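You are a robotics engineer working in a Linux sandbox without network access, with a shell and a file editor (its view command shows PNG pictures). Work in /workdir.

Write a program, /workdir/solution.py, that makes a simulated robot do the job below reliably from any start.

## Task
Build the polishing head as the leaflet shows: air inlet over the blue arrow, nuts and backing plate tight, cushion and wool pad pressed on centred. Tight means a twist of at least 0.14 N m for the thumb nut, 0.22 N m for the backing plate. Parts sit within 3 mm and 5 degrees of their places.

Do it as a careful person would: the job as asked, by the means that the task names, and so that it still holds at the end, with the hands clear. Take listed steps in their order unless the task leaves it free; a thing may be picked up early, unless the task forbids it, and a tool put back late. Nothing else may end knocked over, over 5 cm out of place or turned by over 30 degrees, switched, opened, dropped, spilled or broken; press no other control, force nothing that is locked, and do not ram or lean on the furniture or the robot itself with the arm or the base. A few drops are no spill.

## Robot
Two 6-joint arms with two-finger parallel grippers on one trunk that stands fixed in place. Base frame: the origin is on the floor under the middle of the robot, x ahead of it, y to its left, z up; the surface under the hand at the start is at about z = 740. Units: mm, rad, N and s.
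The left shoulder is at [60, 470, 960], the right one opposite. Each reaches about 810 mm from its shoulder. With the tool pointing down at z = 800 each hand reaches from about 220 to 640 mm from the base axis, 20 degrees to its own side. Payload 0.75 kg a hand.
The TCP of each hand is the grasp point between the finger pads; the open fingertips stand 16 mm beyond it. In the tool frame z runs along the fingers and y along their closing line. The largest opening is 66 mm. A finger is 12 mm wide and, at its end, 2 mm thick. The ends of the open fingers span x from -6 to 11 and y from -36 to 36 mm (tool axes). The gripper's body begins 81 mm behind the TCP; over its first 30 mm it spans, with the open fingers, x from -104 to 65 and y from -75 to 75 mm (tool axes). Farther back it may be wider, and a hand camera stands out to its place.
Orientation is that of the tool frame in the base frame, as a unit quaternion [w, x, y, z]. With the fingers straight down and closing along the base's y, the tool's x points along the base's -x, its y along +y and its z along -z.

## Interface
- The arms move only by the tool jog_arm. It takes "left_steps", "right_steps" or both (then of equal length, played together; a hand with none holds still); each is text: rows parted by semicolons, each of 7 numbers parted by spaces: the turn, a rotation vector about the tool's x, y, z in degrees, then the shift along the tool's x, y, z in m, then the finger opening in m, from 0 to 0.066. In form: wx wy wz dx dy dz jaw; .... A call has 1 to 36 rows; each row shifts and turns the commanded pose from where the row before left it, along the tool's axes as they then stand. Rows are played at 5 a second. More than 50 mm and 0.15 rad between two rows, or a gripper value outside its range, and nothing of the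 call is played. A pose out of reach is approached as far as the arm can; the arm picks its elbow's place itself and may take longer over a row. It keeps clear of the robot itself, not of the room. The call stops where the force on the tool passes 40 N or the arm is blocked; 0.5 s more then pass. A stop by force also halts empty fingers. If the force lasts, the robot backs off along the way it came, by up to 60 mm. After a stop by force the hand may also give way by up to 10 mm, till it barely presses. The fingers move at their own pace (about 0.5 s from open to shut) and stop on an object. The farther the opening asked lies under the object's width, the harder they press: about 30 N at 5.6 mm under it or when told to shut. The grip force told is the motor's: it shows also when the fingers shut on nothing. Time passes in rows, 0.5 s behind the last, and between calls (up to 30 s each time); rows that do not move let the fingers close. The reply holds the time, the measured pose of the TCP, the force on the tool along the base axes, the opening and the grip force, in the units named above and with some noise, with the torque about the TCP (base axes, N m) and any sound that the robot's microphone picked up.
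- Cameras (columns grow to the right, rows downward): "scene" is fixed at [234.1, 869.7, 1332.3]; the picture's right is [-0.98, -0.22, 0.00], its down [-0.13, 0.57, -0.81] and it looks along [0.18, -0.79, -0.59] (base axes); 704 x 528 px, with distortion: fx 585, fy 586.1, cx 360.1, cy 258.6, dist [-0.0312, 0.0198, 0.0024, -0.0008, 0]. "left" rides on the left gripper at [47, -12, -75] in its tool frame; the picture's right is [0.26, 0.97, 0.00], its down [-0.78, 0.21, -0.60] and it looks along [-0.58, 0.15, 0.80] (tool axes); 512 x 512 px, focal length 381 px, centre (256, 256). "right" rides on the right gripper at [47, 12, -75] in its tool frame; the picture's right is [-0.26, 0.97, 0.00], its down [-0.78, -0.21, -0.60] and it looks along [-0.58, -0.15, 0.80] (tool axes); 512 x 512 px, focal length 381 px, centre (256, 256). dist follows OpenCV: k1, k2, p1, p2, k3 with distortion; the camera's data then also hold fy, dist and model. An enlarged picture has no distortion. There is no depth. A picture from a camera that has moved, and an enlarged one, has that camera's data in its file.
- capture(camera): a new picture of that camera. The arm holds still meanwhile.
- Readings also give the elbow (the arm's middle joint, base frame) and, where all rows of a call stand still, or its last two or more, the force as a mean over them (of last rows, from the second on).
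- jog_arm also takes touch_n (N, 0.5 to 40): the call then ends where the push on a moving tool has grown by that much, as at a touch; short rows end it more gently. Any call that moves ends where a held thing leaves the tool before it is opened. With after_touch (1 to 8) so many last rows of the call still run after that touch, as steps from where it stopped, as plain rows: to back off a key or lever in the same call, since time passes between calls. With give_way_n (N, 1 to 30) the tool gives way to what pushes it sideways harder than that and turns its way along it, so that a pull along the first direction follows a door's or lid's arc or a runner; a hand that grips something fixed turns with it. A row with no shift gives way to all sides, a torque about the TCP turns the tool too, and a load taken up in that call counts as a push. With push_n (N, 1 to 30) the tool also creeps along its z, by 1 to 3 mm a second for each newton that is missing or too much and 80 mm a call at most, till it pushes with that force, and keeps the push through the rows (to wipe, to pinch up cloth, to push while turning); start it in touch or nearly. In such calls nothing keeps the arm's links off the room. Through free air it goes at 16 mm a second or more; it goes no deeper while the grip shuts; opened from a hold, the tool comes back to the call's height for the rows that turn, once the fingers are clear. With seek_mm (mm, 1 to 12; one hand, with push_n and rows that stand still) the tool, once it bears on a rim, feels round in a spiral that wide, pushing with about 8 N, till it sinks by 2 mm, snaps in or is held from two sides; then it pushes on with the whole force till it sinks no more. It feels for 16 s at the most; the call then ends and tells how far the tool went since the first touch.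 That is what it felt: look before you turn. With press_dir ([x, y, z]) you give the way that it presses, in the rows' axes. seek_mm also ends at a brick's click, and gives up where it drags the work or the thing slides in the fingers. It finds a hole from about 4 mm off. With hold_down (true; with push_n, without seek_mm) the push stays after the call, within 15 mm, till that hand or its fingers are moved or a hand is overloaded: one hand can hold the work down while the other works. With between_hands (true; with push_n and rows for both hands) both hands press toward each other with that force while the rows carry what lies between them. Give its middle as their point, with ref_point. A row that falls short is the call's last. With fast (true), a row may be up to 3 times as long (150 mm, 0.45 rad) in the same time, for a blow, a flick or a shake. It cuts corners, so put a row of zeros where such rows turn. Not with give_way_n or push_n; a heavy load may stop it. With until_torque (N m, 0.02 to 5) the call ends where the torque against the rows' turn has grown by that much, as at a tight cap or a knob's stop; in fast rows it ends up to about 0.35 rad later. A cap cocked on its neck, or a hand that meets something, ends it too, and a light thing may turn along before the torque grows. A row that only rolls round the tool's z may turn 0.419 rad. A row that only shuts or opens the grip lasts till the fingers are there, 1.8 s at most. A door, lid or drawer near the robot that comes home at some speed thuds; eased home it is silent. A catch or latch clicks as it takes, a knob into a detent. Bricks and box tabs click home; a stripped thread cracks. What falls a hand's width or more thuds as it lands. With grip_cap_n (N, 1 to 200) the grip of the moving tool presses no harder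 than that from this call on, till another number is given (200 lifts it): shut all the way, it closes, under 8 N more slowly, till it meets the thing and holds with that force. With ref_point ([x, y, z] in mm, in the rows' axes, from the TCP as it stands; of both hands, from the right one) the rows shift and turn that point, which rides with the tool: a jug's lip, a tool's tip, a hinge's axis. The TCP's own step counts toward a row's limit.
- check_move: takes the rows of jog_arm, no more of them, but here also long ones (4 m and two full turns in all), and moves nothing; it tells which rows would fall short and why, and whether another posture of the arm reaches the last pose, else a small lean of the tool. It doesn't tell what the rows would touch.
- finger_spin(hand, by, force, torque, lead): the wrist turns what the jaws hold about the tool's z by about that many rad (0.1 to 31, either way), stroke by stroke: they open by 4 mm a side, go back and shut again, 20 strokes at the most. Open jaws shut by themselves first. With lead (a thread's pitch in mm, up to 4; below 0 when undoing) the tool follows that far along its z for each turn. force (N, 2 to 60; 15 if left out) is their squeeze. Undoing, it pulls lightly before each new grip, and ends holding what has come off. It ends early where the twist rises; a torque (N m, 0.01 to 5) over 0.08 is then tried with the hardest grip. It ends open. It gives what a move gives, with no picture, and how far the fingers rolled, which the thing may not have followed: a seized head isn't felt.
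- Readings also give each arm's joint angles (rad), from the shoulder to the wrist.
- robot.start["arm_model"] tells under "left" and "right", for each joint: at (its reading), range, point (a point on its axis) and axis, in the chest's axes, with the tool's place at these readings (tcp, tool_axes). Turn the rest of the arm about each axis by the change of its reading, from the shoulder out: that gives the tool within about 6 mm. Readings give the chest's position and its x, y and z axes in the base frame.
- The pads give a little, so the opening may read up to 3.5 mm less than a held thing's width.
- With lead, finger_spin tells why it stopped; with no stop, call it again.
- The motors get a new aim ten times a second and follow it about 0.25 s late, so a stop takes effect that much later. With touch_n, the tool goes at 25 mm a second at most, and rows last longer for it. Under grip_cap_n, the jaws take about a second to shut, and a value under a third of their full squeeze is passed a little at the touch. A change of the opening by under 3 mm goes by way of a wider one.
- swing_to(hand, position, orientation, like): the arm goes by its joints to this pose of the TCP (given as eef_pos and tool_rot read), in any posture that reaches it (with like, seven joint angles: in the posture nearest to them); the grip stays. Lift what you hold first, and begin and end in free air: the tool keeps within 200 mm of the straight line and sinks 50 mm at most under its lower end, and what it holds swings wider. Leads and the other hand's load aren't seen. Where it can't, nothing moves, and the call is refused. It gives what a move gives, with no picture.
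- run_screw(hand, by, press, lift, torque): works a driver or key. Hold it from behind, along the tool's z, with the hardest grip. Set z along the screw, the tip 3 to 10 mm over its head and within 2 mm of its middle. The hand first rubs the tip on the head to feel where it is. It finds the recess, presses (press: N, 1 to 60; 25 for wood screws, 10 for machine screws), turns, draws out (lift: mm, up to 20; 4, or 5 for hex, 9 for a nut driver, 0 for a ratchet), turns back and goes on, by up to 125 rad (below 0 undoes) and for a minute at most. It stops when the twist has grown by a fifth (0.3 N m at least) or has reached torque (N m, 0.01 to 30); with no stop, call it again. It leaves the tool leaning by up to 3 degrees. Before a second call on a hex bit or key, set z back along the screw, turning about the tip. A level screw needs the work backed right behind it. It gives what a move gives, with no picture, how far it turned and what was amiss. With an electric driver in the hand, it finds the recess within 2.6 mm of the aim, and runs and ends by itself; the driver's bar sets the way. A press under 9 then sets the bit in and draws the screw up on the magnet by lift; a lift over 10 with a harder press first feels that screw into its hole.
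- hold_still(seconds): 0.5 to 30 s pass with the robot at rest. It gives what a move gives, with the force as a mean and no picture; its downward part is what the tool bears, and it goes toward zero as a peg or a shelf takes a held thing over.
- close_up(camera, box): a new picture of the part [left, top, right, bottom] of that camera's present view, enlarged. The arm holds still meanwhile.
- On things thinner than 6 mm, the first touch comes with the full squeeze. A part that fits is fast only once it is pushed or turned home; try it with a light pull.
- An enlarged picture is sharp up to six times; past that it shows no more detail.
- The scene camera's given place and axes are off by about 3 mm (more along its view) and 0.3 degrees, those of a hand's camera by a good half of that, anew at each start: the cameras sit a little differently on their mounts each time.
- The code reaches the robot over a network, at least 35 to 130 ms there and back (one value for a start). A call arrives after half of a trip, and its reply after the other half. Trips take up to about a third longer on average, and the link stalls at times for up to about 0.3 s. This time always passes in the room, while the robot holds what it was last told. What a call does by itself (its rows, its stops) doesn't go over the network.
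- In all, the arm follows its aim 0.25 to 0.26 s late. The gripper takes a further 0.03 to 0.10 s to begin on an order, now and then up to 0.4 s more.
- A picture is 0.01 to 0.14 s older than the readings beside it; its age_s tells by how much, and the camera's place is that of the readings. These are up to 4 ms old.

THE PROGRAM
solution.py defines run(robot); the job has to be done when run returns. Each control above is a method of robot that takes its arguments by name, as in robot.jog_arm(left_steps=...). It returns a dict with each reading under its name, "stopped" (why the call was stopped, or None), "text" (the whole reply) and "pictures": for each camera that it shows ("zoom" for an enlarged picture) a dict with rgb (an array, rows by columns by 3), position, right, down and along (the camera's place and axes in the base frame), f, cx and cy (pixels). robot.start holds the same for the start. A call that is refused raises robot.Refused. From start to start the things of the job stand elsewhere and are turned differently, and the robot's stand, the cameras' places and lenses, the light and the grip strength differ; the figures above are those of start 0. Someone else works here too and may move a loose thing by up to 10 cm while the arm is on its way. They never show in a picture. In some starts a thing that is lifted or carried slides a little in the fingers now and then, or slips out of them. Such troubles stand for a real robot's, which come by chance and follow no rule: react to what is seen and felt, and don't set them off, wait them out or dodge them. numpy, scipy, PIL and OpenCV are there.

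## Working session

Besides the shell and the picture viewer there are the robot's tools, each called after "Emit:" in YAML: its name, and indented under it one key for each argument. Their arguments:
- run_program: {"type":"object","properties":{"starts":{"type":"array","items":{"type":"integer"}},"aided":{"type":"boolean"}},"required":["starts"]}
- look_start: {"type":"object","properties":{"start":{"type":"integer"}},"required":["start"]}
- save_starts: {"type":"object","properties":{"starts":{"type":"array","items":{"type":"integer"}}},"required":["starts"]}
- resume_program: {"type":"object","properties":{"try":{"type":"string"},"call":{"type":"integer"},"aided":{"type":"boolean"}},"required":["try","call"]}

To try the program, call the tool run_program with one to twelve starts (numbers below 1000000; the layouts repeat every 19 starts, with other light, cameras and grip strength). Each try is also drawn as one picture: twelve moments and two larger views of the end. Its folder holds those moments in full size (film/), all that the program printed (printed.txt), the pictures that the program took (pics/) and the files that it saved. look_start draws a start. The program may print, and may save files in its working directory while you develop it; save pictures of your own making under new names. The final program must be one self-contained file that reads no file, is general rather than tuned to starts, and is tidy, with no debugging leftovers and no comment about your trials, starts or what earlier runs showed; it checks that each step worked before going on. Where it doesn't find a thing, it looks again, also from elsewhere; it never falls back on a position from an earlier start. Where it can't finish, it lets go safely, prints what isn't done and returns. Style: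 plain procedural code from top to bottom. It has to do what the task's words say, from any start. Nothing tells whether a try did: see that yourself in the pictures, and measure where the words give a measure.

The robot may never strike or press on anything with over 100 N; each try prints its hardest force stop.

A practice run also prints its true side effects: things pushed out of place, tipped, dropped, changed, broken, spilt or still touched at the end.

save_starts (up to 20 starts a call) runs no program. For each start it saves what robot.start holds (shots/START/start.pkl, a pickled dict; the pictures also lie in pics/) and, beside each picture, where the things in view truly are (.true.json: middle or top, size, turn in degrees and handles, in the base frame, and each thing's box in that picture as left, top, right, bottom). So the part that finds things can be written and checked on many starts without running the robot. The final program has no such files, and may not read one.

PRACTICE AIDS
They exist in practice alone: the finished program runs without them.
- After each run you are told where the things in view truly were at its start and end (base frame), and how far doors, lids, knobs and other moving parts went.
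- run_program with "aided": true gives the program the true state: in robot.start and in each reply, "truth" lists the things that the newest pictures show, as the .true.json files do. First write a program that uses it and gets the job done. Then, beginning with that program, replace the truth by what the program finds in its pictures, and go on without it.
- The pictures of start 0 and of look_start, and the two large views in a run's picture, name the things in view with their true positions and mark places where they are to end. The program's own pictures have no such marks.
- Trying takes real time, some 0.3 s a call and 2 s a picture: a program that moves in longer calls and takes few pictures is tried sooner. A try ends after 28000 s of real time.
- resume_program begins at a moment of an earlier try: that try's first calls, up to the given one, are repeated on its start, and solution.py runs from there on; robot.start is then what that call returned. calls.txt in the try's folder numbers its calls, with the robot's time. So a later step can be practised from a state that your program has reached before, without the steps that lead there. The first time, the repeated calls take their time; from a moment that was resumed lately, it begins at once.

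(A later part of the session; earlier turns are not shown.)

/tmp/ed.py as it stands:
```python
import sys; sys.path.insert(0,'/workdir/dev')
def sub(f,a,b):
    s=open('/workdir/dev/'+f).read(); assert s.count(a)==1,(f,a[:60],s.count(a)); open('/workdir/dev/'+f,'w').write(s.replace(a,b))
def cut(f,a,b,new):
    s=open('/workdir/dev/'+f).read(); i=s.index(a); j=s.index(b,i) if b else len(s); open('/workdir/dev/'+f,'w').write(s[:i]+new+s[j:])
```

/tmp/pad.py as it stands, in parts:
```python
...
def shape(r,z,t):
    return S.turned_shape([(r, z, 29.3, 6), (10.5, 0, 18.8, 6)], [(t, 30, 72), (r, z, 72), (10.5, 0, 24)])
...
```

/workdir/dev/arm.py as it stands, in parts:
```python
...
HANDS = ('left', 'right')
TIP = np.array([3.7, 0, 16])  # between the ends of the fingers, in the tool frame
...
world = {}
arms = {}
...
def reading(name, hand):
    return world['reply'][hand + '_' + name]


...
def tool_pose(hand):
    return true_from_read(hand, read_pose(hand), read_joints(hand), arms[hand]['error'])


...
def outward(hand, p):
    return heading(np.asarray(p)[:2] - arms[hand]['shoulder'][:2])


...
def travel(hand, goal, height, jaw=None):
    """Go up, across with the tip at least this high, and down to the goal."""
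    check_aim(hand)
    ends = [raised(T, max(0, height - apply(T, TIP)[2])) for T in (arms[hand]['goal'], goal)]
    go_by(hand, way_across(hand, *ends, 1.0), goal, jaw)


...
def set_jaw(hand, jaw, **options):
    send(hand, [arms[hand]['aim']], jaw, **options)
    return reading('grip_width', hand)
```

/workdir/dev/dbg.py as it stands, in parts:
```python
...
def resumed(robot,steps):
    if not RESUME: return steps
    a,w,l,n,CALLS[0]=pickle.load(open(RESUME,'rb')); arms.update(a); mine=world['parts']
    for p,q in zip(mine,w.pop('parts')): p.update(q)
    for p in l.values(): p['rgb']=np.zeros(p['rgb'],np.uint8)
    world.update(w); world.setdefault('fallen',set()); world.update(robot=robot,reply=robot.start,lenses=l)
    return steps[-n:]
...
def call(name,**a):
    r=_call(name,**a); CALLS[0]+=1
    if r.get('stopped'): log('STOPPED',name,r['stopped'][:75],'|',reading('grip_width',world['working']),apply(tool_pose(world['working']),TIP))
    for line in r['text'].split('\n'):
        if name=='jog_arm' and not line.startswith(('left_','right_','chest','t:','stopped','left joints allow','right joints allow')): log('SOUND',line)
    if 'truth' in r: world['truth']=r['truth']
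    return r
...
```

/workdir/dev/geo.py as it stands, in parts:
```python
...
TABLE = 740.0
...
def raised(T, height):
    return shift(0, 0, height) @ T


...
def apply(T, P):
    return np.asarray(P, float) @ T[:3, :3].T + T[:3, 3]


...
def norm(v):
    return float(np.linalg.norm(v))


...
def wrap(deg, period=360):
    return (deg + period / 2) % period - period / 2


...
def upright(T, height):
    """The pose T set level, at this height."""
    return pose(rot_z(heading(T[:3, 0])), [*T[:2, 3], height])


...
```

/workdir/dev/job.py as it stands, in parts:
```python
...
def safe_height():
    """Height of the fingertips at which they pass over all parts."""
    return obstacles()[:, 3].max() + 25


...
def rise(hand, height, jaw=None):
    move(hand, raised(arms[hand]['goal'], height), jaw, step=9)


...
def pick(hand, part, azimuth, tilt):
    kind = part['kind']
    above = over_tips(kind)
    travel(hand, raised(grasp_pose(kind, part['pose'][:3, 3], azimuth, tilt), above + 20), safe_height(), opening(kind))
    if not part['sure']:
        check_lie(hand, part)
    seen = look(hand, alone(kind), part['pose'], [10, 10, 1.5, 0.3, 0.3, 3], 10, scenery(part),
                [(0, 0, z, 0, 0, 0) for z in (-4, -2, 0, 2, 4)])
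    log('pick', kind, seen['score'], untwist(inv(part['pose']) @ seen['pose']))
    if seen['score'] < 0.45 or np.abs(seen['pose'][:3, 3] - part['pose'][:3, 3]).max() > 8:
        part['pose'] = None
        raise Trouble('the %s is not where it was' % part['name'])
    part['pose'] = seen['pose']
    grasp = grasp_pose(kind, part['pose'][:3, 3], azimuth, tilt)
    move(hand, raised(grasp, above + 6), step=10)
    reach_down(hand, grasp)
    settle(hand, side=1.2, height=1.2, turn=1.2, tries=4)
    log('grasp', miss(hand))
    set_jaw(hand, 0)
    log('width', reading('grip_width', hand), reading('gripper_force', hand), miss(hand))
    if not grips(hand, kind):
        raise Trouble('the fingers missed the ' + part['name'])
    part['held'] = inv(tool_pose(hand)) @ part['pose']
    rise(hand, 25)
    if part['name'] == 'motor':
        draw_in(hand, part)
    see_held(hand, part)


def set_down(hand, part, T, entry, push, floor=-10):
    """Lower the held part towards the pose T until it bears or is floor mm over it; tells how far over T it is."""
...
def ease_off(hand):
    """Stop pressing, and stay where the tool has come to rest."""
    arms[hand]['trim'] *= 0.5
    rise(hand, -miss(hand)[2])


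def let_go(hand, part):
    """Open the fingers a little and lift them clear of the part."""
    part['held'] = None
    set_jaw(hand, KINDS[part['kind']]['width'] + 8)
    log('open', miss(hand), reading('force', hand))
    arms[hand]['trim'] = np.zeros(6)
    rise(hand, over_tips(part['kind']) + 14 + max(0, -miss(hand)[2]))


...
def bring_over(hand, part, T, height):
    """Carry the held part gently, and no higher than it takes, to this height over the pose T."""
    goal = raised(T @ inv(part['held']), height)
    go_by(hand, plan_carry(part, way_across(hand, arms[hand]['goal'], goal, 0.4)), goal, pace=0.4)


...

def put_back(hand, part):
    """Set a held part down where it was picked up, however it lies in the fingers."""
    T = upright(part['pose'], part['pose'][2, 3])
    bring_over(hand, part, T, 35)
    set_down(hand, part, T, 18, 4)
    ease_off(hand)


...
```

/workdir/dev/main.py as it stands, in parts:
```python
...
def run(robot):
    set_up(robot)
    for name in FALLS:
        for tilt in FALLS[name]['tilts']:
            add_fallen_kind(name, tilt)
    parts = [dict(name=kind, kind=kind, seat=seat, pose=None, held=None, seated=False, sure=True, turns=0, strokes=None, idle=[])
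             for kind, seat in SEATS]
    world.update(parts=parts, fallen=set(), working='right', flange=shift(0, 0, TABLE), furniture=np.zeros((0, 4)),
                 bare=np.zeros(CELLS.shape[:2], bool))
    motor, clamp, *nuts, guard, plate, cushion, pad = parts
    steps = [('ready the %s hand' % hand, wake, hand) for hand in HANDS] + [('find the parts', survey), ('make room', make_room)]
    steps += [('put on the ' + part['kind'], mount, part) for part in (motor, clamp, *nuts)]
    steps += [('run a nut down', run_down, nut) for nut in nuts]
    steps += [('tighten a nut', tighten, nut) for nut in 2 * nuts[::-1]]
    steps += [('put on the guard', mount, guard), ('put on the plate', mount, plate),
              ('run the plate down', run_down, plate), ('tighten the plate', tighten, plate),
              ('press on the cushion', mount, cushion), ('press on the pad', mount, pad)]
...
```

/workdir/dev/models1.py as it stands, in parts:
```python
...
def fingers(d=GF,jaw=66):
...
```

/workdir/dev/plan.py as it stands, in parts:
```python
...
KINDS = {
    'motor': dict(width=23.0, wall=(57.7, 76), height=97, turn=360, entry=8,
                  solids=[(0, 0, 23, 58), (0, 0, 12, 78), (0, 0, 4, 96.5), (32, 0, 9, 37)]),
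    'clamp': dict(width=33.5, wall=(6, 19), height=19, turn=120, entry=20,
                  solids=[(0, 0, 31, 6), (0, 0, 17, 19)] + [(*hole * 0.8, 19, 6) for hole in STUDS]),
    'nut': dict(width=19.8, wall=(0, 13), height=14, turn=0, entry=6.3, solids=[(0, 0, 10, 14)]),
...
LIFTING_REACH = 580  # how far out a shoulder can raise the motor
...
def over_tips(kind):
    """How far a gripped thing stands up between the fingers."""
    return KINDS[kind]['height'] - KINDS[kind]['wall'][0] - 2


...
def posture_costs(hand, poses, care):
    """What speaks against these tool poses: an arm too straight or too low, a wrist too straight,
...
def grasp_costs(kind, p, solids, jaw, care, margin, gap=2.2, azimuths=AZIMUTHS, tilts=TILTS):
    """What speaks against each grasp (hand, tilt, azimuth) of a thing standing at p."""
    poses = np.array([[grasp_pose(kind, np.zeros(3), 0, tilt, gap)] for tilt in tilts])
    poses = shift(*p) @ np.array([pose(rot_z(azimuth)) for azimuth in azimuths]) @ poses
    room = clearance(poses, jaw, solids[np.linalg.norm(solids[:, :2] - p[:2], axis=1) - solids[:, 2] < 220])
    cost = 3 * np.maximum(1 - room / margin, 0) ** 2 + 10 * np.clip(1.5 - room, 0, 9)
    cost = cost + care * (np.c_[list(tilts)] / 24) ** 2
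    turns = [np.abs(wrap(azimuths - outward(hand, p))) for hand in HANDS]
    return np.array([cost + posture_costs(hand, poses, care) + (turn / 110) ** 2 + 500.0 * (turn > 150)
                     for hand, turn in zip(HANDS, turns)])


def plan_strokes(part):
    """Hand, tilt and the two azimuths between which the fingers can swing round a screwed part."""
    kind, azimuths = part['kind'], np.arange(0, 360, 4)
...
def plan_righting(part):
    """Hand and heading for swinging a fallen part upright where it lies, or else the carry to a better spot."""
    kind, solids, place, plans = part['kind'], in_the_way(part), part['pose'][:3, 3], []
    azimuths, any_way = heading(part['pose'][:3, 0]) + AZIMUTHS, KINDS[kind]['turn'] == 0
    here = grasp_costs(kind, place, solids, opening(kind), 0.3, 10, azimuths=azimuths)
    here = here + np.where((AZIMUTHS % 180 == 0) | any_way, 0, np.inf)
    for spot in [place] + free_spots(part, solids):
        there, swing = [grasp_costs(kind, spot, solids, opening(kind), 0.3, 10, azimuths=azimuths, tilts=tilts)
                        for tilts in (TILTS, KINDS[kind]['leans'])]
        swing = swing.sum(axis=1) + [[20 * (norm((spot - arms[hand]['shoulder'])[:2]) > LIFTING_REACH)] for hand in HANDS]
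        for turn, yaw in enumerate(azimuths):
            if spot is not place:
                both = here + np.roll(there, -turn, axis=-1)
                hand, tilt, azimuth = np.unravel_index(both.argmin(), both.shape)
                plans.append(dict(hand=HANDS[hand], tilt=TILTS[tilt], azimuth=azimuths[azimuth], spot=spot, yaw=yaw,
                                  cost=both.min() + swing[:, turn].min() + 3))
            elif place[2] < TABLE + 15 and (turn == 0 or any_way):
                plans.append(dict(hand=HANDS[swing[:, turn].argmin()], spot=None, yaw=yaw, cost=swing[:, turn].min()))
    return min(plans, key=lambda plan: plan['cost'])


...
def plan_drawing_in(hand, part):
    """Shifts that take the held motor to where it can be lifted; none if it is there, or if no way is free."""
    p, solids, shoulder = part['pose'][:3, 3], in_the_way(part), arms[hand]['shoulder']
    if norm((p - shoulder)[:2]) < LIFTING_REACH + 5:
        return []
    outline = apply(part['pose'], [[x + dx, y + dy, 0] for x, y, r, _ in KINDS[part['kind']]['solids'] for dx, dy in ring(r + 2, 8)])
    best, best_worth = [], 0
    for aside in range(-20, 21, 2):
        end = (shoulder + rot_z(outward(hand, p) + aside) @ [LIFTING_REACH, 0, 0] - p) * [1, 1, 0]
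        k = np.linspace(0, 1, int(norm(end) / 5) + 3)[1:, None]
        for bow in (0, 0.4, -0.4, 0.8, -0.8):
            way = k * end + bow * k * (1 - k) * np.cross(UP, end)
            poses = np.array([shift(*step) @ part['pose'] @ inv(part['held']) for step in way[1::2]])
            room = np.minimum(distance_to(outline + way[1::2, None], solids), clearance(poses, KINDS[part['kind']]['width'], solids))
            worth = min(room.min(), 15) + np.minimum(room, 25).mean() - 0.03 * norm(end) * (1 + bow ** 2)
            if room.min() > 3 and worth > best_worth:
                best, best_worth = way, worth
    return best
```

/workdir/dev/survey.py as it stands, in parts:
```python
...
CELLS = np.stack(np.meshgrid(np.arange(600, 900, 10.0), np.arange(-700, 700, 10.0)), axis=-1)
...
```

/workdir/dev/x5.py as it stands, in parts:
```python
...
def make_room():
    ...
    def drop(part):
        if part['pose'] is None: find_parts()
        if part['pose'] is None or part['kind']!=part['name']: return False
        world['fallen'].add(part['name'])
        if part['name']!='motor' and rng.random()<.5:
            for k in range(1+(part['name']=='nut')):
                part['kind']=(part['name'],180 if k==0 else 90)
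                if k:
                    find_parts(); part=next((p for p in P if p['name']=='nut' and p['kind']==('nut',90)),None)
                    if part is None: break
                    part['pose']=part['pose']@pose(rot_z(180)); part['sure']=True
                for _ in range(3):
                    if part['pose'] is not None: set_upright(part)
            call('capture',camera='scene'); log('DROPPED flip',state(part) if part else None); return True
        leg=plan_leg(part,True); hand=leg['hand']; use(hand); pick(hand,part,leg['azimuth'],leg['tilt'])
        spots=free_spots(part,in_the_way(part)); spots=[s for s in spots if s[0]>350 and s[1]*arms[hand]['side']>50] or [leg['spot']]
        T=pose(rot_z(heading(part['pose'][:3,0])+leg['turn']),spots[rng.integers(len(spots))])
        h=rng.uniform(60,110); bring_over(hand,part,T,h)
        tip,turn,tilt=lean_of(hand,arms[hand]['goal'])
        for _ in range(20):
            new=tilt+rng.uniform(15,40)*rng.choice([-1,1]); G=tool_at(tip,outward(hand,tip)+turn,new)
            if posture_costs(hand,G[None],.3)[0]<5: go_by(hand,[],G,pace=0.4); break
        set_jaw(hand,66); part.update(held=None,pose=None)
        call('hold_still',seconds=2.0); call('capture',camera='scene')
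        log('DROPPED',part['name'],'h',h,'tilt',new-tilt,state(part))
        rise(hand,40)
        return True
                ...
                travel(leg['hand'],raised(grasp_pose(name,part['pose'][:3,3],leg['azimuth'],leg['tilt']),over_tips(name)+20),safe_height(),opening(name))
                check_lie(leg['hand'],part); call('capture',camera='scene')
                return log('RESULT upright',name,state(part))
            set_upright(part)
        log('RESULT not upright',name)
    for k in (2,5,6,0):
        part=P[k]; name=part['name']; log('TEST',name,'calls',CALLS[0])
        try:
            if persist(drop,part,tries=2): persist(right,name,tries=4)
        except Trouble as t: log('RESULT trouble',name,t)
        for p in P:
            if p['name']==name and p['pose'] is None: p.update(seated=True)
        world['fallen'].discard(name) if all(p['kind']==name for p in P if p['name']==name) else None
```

```bash
cd /workdir; for s in 65 69 70; do echo == $s; awk '/TEST motor/{p=1} p' runs/052_start$s/log.txt | grep -v "   fit\|reach \[\|  low\|identify\|mark" | sed 's/np.float64//g; s/np.int64//g' | cut -c1-250 | head -34; done
```

```text
== 65
1156 TEST motor calls 956
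1161 pick motor 0.8 [ 0.11 -1.56 -1.26  0.05  0.03  0.73]
1171 grasp [ 0.85  0.68  0.95  0.01 -0.22 -0.03]
1172 width 22.5 33.1 [-0.64  1.32  0.52 -0.05 -0.   -0.  ]
1174 draw in [[-48.36 -88.96   0.  ]]
1180 held motor 0.71 22.4 [-1.53 -1.46 -0.36 -1.43 -0.1  -1.07]
1193 DROPPED motor h 79.11 tilt -15.72 [([262.0, -77.0, 761.0], 90)]
1243 FOUND [(('motor', 90), array([273., -77.]))] [([262.0, -77.0, 761.0], 90)]
1243 RIGHT ('motor', 90) {'hand': 'left', 'tilt': (12), 'azimuth': (250.4736924066553), 'spot': array([320.  , 120.  , 741.23]), 'yaw': (230.4736924066553), 'cost': (8.465837427584237)}
1253 LIE ('motor', 90) ('motor', 90) [([262.0, -77.0, 761.0], 90)]
1255 pick ('motor', 90) 0.76 [-0.17  0.24 -1.05 -0.   -0.08 -0.15]
1273 grasp [ 0.88 -1.74  2.54 -0.85 -0.53  0.06]
1274 width 43.8 33.4 [ 0.66 -1.62  2.24 -0.76 -0.46  0.05]
1276 draw in [[-80.07 -16.92   0.  ]]
1279 SOUND left hand out of reach, approached as far as the arm can: row 12 (row 12: the arm would meet the robot's body; short by 13.0 mm and 0.017 rad)
1280 TROUBLE a pose was out of the left arm's reach
1305 rest ('motor', 90) -0.03
1338 FOUND [(('motor', 90), array([272., -77.]))] [([261.0, -76.0, 761.0], 90)]
1338 RIGHT ('motor', 90) {'hand': 'left', 'tilt': (12), 'azimuth': (249.37460138498386), 'spot': array([320.  , 120.  , 741.23]), 'yaw': (229.37460138498386), 'cost': (8.717148052710526)}
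1348 LIE ('motor', 90) ('motor', 90) [([261.0, -76.0, 761.0], 90)]
1349 pick ('motor', 90) 0.76 [-0.46  0.22 -0.97 -0.   -0.1  -0.17]
1365 grasp [ 1.63  0.03  1.74 -0.52 -0.2   0.16]
1366 width 43.7 32.4 [ 1.98 -0.37  2.12 -0.55 -0.35  0.24]
1368 draw in [[-79.77 -17.68   0.  ]]
1371 SOUND left hand out of reach, approached as far as the arm can: row 11 (row 11: the arm would meet the robot's body; short by 4.0 mm and 0.0 rad)
1372 TROUBLE a pose was out of the left arm's reach
1394 rest ('motor', 90) -0.01
1427 FOUND [(('motor', 90), array([272., -76.]))] [([261.0, -75.0, 761.0], 90)]
1427 RIGHT ('motor', 90) {'hand': 'left', 'tilt': (12), 'azimuth': (248.08107577841668), 'spot': array([320.  , 120.  , 741.23]), 'yaw': (228.08107577841668), 'cost': (9.146842855583952)}
1437 LIE ('motor', 90) ('motor', 90) [([261.0, -75.0, 761.0], 90)]
1439 pick ('motor', 90) 0.76 [-0.08 -0.06 -0.94  0.   -0.12 -0.05]
1453 grasp [-0.15 -1.45  2.62 -0.47 -0.51 -0.11]
1454 width 43.6 33.1 [-0.6  -1.45  2.33 -0.44 -0.35 -0.13]
1455 draw in [[-79.66 -17.95   0.  ]]
== 69
1190 TEST motor calls 1009
1203 pick motor 0.76 [ 0.22 -0.4  -0.46  0.02 -0.01  0.02]
1216 grasp [ 0.69  0.51  0.6  -0.23 -0.16 -0.01]
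1217 width 22.3 21.4 [ 0.13  0.18  0.71 -0.32 -0.37 -0.01]
1219 draw in []
1220 held motor 0.84 22.3 [-0.57 -0.15 -0.38 -0.04 -0.13 -0.07]
1232 DROPPED motor h 77.52 tilt -33.23 [([217.0, 107.0, 761.0], 90)]
1394 MISSING nut [([363.0, 5.0, 747.0], {'yaw': 129.0, 'tilt': 0, 'foot_top_z': [740.0, 754.0]}), ([443.0, -239.0, 747.0], {'yaw': 97.0, 'tilt': 0, 'foot_top_z': [740.0, 754.0]}), ([392.0, -183.0, 750.0], {'yaw': 106.0, 'tilt': 90, 'foot_top_z': [736
1394 FOUND [(('motor', 90), array([210., 104.]))] [([217.0, 107.0, 761.0], 90)]
1394 RIGHT ('motor', 90) {'hand': 'right', 'tilt': (8), 'azimuth': (88.05562178353843), 'spot': array([ 320. , -240. ,  741.3]), 'yaw': (128.0556217835384), 'cost': (33.47534612857726)}
1408 SOUND right hand out of reach, approached as far as the arm can: row 35 (row 35: the arm would meet the robot's body; short by 14.0 mm and 0.0 rad)
1409 TROUBLE a pose was out of the right arm's reach
1412 RIGHT ('motor', 90) {'hand': 'right', 'tilt': (8), 'azimuth': (88.05562178353843), 'spot': array([ 320. , -240. ,  741.3]), 'yaw': (128.0556217835384), 'cost': (33.47534612857726)}
1413 SOUND right hand out of reach, approached as far as the arm can: row 4 (row 4: the arm would meet the robot's body; short by 15.0 mm and 0.0 rad)
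1414 TROUBLE a pose was out of the right arm's reach
1417 RIGHT ('motor', 90) {'hand': 'right', 'tilt': (8), 'azimuth': (88.05562178353843), 'spot': array([ 320. , -240. ,  741.3]), 'yaw': (128.0556217835384), 'cost': (33.47534612857726)}
1418 SOUND right hand out of reach, approached as far as the arm can: row 4 (row 4: the arm would meet the robot's body; short by 13.0 mm and 0.0 rad)
1419 TROUBLE a pose was out of the right arm's reach
1422 RIGHT ('motor', 90) {'hand': 'right', 'tilt': (8), 'azimuth': (88.05562178353843), 'spot': array([ 320. , -240. ,  741.3]), 'yaw': (128.0556217835384), 'cost': (33.47534612857726)}
1424 SOUND right hand out of reach, approached as far as the arm can: row 4 (row 4: the arm would meet the robot's body; short by 9.0 mm and 0.0 rad)
1424 TROUBLE a pose was out of the right arm's reach
1428 RESULT trouble motor a pose was out of the right arm's reach
1428 STEP 20 put on the motor calls 1191 cpu 70
== 70
414 TEST motor calls 314
419 pick motor 0.85 [ 1.29  0.06  0.32 -0.12 -0.24 -0.15]
429 grasp [ 0.29 -0.14  0.07  0.11  0.27 -0.03]
430 width 22.1 33.1 [ 0.78 -0.53  0.97  0.11  0.27 -0.04]
432 draw in []
433 held motor 0.85 22.1 [-0.24  0.71 -0.17  0.25 -0.23  0.09]
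453 DROPPED motor h 66.57 tilt -39.9 [([234.0, 140.0, 761.0], 90)]
484 FOUND [(('motor', 90), array([227., 142.]))] [([234.0, 140.0, 761.0], 90)]
484 RIGHT ('motor', 90) {'hand': 'left', 'tilt': (24), 'azimuth': (224.3022062323448), 'spot': array([320.  , 240.  , 741.42]), 'yaw': (234.3022062323448), 'cost': (8.709151079058117)}
495 LIE ('motor', 90) ('motor', 90) [([234.0, 140.0, 761.0], 90)]
497 pick ('motor', 90) 0.85 [-0.22  0.09  0.36 -0.   -0.01 -0.08]
508 grasp [ 0.86  0.71  0.21  0.04 -0.04  0.01]
509 width 43.8 33.4 [0.33 1.03 0.3  0.17 0.02 0.09]
510 draw in []
511 held ('motor', 90) 0.62 43.8 [0.15 0.49 0.02 0.24 0.23 0.16]
530 held ('motor', 90) 0.62 43.8 [ 0.17  0.06  0.3   0.15  0.25 -0.22]
538 rest ('motor', 90) 0.34
541 open [-0.55  1.04  0.1   0.05 -0.03  0.  ] [1.5, -2.6, -0.3]
544 RIGHT ('motor', 90) {'hand': 'left', 'spot': None, 'yaw': (-125.69779376765521), 'cost': (3.360514349618404)}
549 SOUND left hand out of reach, approached as far as the arm can: row 21 (row 21: the arm can't take that pose from this posture; short by 5.0 mm and 0.105 rad)
550 TROUBLE a pose was out of the left arm's reach
552 RIGHT ('motor', 90) {'hand': 'left', 'spot': None, 'yaw': (-125.69779376765521), 'cost': (3.360514349618404)}
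553 SOUND left hand out of reach, approached as far as the arm can: row 2 (row 2: the arm can't take that pose from this posture; short by 5.0 mm and 0.087 rad)
554 TROUBLE a pose was out of the left arm's reach
556 RIGHT ('motor', 90) {'hand': 'left', 'spot': None, 'yaw': (-125.69779376765521), 'cost': (3.360514349618404)}
558 SOUND left hand out of reach, approached as far as the arm can: row 2 (row 2: the arm can't take that pose from this posture; short by 4.0 mm and 0.087 rad)
558 TROUBLE a pose was out of the left arm's reach
561 RIGHT ('motor', 90) {'hand': 'left', 'spot': None, 'yaw': (-125.69779376765521), 'cost': (3.360514349618404)}
567 pick ('motor', 90) 0.73 [-0.75  0.66  0.59 -0.    0.09 -0.59]
577 grasp [-1.07 -0.03  0.89  0.06  0.09 -0.22]
578 width 43.7 33.1 [-1.36 -0.04  1.3   0.08  0.15 -0.08]
580 draw in []
581 held ('motor', 90) 0.77 43.7 [-0.58  2.6   0.06 -6.32  0.02  7.46]
595 SOUND left hand out of reach, approached as far as the arm can: row 17 (row 17: the arm would meet the robot's body; short by 4.0 mm and 0.017 rad)
```

```bash
cd /workdir; awk '/TEST nut/{p=1} /TEST guard/{p=0} p' runs/052_start66/log.txt | grep -v "   fit\|  low\|identify\|mark" | sed 's/np.float64//g; s/np.int64//g' | cut -c1-230 | sed -n '12,44p'; echo; awk '/TEST nut/{p=1} /TEST motor/{p=0} p' runs/052_start67/log.txt | grep -v "   fit\|  low\|reach \[\|identify\|mark" | sed 's/np.float64//g; s/np.int64//g' | cut -c1-260 | grep -v "grasp\|held\|width" 
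```

```text
262 FOUND [(('nut', 90), array([413., 125.])), ('nut', array([394., -31.])), ('nut', array([605.,  73.]))] [([608.0, 76.0, 747.0], 0), ([397.0, -28.0, 747.0], 0), ([416.0, 129.0, 750.0], 90)]
262 RIGHT ('nut', 90) {'hand': 'left', 'tilt': (32), 'azimuth': (254.88425641762996), 'spot': array([ 380.  , -120.  ,  741.78]), 'yaw': (124.88425641762994), 'cost': (108.88726164727856)}
281 LIE ('nut', 90) ('nut', 90) [([416.0, 129.0, 750.0], 90)]
282 pick ('nut', 90) 0.63 [ 0.16  0.27 -0.39 -0.    0.04  0.08]
289    reach [ 1.13  1.12 -1.71 -0.22  0.19  0.42] [-9.1, 3.6, 5.4]
289    reach [ 1.14  0.58  0.69 -0.21 -0.28  0.19] [-9.7, 3.2, 6.2]
290    reach [ 0.15  0.77 -1.58 -0.01  0.05  0.17] [-10.9, 4.4, 7.2]
290 TROUBLE the fingers landed on something
295 RIGHT ('nut', 90) {'hand': 'left', 'tilt': (32), 'azimuth': (255.94102777416782), 'spot': array([ 380.  , -120.  ,  741.78]), 'yaw': (125.94102777416784), 'cost': (111.82273226271774)}
299 pick ('nut', 90) 0.65 [ 0.03 -0.14 -0.03  0.    0.01 -0.03]
301    reach [ 1.25  0.09  0.56 -0.07 -0.09  0.25] [-0.1, 0.7, 2.6]
302    reach [ 1.56 -1.73  1.94 -0.28 -0.23  0.18] [-2.8, 2.3, 2.2]
303    reach [ 0.29  0.5   0.12  0.06 -0.13  0.05] [-9.6, 7.0, 4.4]
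303    reach [ 0.49  1.8  -1.85  0.15 -0.08 -0.05] [-9.7, 6.2, 5.9]
304    reach [-0.05  2.01 -5.54  0.24  0.04  0.07] [-11.5, 8.1, 13.7]
304 TROUBLE the fingers landed on something
309 RIGHT ('nut', 90) {'hand': 'left', 'tilt': (32), 'azimuth': (255.90803065351457), 'spot': array([ 380.  , -120.  ,  741.78]), 'yaw': (125.90803065351456), 'cost': (112.00576003470957)}
313 pick ('nut', 90) 0.64 [-0.    0.04  0.   -0.    0.03 -0.02]
319    reach [-2.62 -0.49 -7.21  0.54  0.63  0.02] [-9.4, 10.7, 24.2]
319 TROUBLE the fingers landed on something
324 RIGHT ('nut', 90) {'hand': 'left', 'tilt': (32), 'azimuth': (255.89011853969822), 'spot': array([ 380.  , -120.  ,  741.78]), 'yaw': (125.89011853969821), 'cost': (111.956834532603)}
328 pick ('nut', 90) 0.64 [-0.03  0.13 -0.06 -0.    0.02  0.01]
331    reach [ 0.71  0.93 -1.54  0.09 -0.16  0.05] [-6.5, 3.7, 4.2]
332    reach [ 0.72  1.44 -0.61  0.19 -0.    0.24] [-6.2, 3.7, 4.3]
332    reach [ 0.81  0.84  0.45  0.09 -0.01  0.39] [-5.4, 2.8, 3.2]
333    reach [ 0.65  0.83 -1.51  0.08 -0.05  0.23] [-8.8, 5.2, 8.6]
333 TROUBLE the fingers landed on something
338 RESULT trouble nut the fingers landed on something

182 TEST nut calls 129
193 pick nut 0.88 [-1.72 -1.   -0.54 -0.01  0.    0.  ]
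219 DROPPED nut h 61.81 tilt -15.39 [([512.0, -84.0, 747.0], 0), ([165.0, 258.0, 747.0], 180), ([380.0, -189.0, 747.0], 0)]
362 MISSING nut [([512.0, -84.0, 747.0], {'yaw': 8.0, 'tilt': 0, 'foot_top_z': [740.0, 754.0]}), ([165.0, 258.0, 747.0], {'yaw': -62.0, 'tilt': 180, 'foot_top_z': [740.0, 754.0]}), ([380.0, -189.0, 747.0], {'yaw': -68.0, 'tilt': 0, 'foot_top_z': [740.0, 754.0]
362 FOUND [('nut', array([507., -81.])), ('nut', array([ 376., -187.])), ('nut', None)] [([512.0, -84.0, 747.0], 0), ([165.0, 258.0, 747.0], 180), ([380.0, -189.0, 747.0], 0)]
362 RESULT lost nut
362 TEST guard calls 265
373 pick guard 0.96 [-0.53 -0.94  0.18 -0.06 -0.08 -0.  ]
394 DROPPED guard h 90.94 tilt -34.18 [([303.0, 206.0, 748.0], 0)]
423 MISSING nut [([512.0, -84.0, 747.0], {'yaw': 8.0, 'tilt': 0, 'foot_top_z': [740.0, 754.0]}), ([380.0, -189.0, 747.0], {'yaw': -68.0, 'tilt': 0, 'foot_top_z': [740.0, 754.0]})]
423 FOUND [('guard', array([298., 209.]))] [([303.0, 206.0, 748.0], 0)]
431 LIE guard guard [([303.0, 206.0, 748.0], 0)]
431 RESULT upright guard [([303.0, 206.0, 748.0], 0)]
431 TEST plate calls 329
437 pick plate 0.71 [-0.27 -0.45 -1.88 -0.02 -0.12  0.  ]
449 TROUBLE the fingers missed the plate
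470 pick plate 0.07 [-6.71  2.15 -0.08 -0.    0.01  0.  ]
470 TROUBLE the plate is not where it was
474 RESULT trouble plate the plate is not where it was
```

```bash
cd /workdir; cat > /tmp/e2.py <<'E'
exec(open('/tmp/ed.py').read())
sub('plan.py','''    turns = [np.abs(wrap(azimuths - outward(hand, p))) for hand in HANDS]
    return np.array([cost + posture_costs(hand, poses, care) + (turn / 110) ** 2 + 500.0 * (turn > 150)
                     for hand, turn in zip(HANDS, turns)])
''','''    turns = [np.abs(wrap(azimuths - outward(hand, p))) for hand in HANDS]
    costs = np.array([cost + posture_costs(hand, poses, care) + (turn / 110) ** 2 + 500.0 * (turn > 150)
                      for hand, turn in zip(HANDS, turns)])
    for hand, place, azimuth in world['failed grasps']:
        costs[HANDS.index(hand)] += 2.5 * (norm(place - p) < 20) * (np.abs(wrap(azimuths - azimuth)) < 25)
    return costs
''')
sub('plan.py','''            if room.min() > 3 and worth > best_worth:''','''            if room.min() > 3 and worth > best_worth and posture_costs(hand, poses[-1], 0) < 4:''')
sub('plan.py','''        swing = swing.sum(axis=1) + [[20 * (norm((spot - arms[hand]['shoulder'])[:2]) > LIFTING_REACH)] for hand in HANDS]
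''','''        too_far = [[norm((spot - arms[hand]['shoulder'])[:2]) > LIFTING_REACH] for hand in HANDS]
        swing = swing.sum(axis=1) + 20 * np.array(too_far) + max(380 - spot[0], 0) / 20
''')
sub('job.py','''    above = over_tips(kind)
    travel(''','''    above = over_tips(kind)
    world['failed grasps'].append((hand, part['pose'][:3, 3], azimuth))  # until the part is let go in good order
    travel(''')
sub('job.py','''    part['held'] = None
    set_jaw(hand, KINDS[part['kind']]['width'] + 8)''','''    part['held'] = None
    world['failed grasps'].clear()
    set_jaw(hand, KINDS[part['kind']]['width'] + 8)''')
cut('job.py','def put_back(hand, part):',None,'''def put_back(hand, part, right_here):
    """Set a held part down where it was picked up, or right under the hand, however it lies in the fingers."""
    T = upright(part['pose'], part['pose'][2, 3])
    if right_here:
        T = tool_pose(hand) @ part['held']
        return set_down(hand, part, raised(T, TABLE - T[2, 3]), T[2, 3] - TABLE - 12, 4)
    bring_over(hand, part, T, 35)
    set_down(hand, part, T, 18, 4)


def back_off():
    """After a failed step: put back what the hand still holds, and take the hand up."""
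    hand = world['working']
    for attempt in range(5):
        try:
            call('hold_still', seconds=1.0)
            shut = arms[hand]['jaw'] == 0 and reading('grip_width', hand) > 3
            for part in world['parts']:
                if part['held'] is not None:
                    if shut and attempt < 3:
                        put_back(hand, part, attempt == 2)
                        ease_off(hand)
                    part.update(held=None, pose=None)
                    world['fallen'].add(part['name'])
            if shut:
                set_jaw(hand, min(66, reading('grip_width', hand) + 9))
            return rise(hand, max(0, safe_height() - apply(tool_pose(hand), TIP)[2]))
        except Trouble as trouble:
            print('While backing off:', trouble)
''')
sub('main.py',"""                 bare=np.zeros(CELLS.shape[:2], bool))""","""                 bare=np.zeros(CELLS.shape[:2], bool), failed_grasps=[])""")
for f in('plan.py','job.py'):
    s=open('/workdir/dev/'+f).read().replace("'failed grasps'","'failed_grasps'"); open('/workdir/dev/'+f,'w').write(s)
sub('x5.py',"""                part['kind']=(part['name'],180 if k==0 else 90)
""","""                part['kind']=(part['name'],180 if k==0 else 90); part['sure']=True
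""")
sub('dbg.py',"world.setdefault('fallen',set());","world.setdefault('failed_grasps',[]);")
E
python3 /tmp/e2.py; cd dev; sed -i "s/persist(drop,part,tries=2)/persist(drop,part,tries=3)/; s/persist(right,name,tries=4)/persist(right,name,tries=6)/" x5.py; ./mk.sh "$(cat x5.py)"
```

```text
(no output)
```

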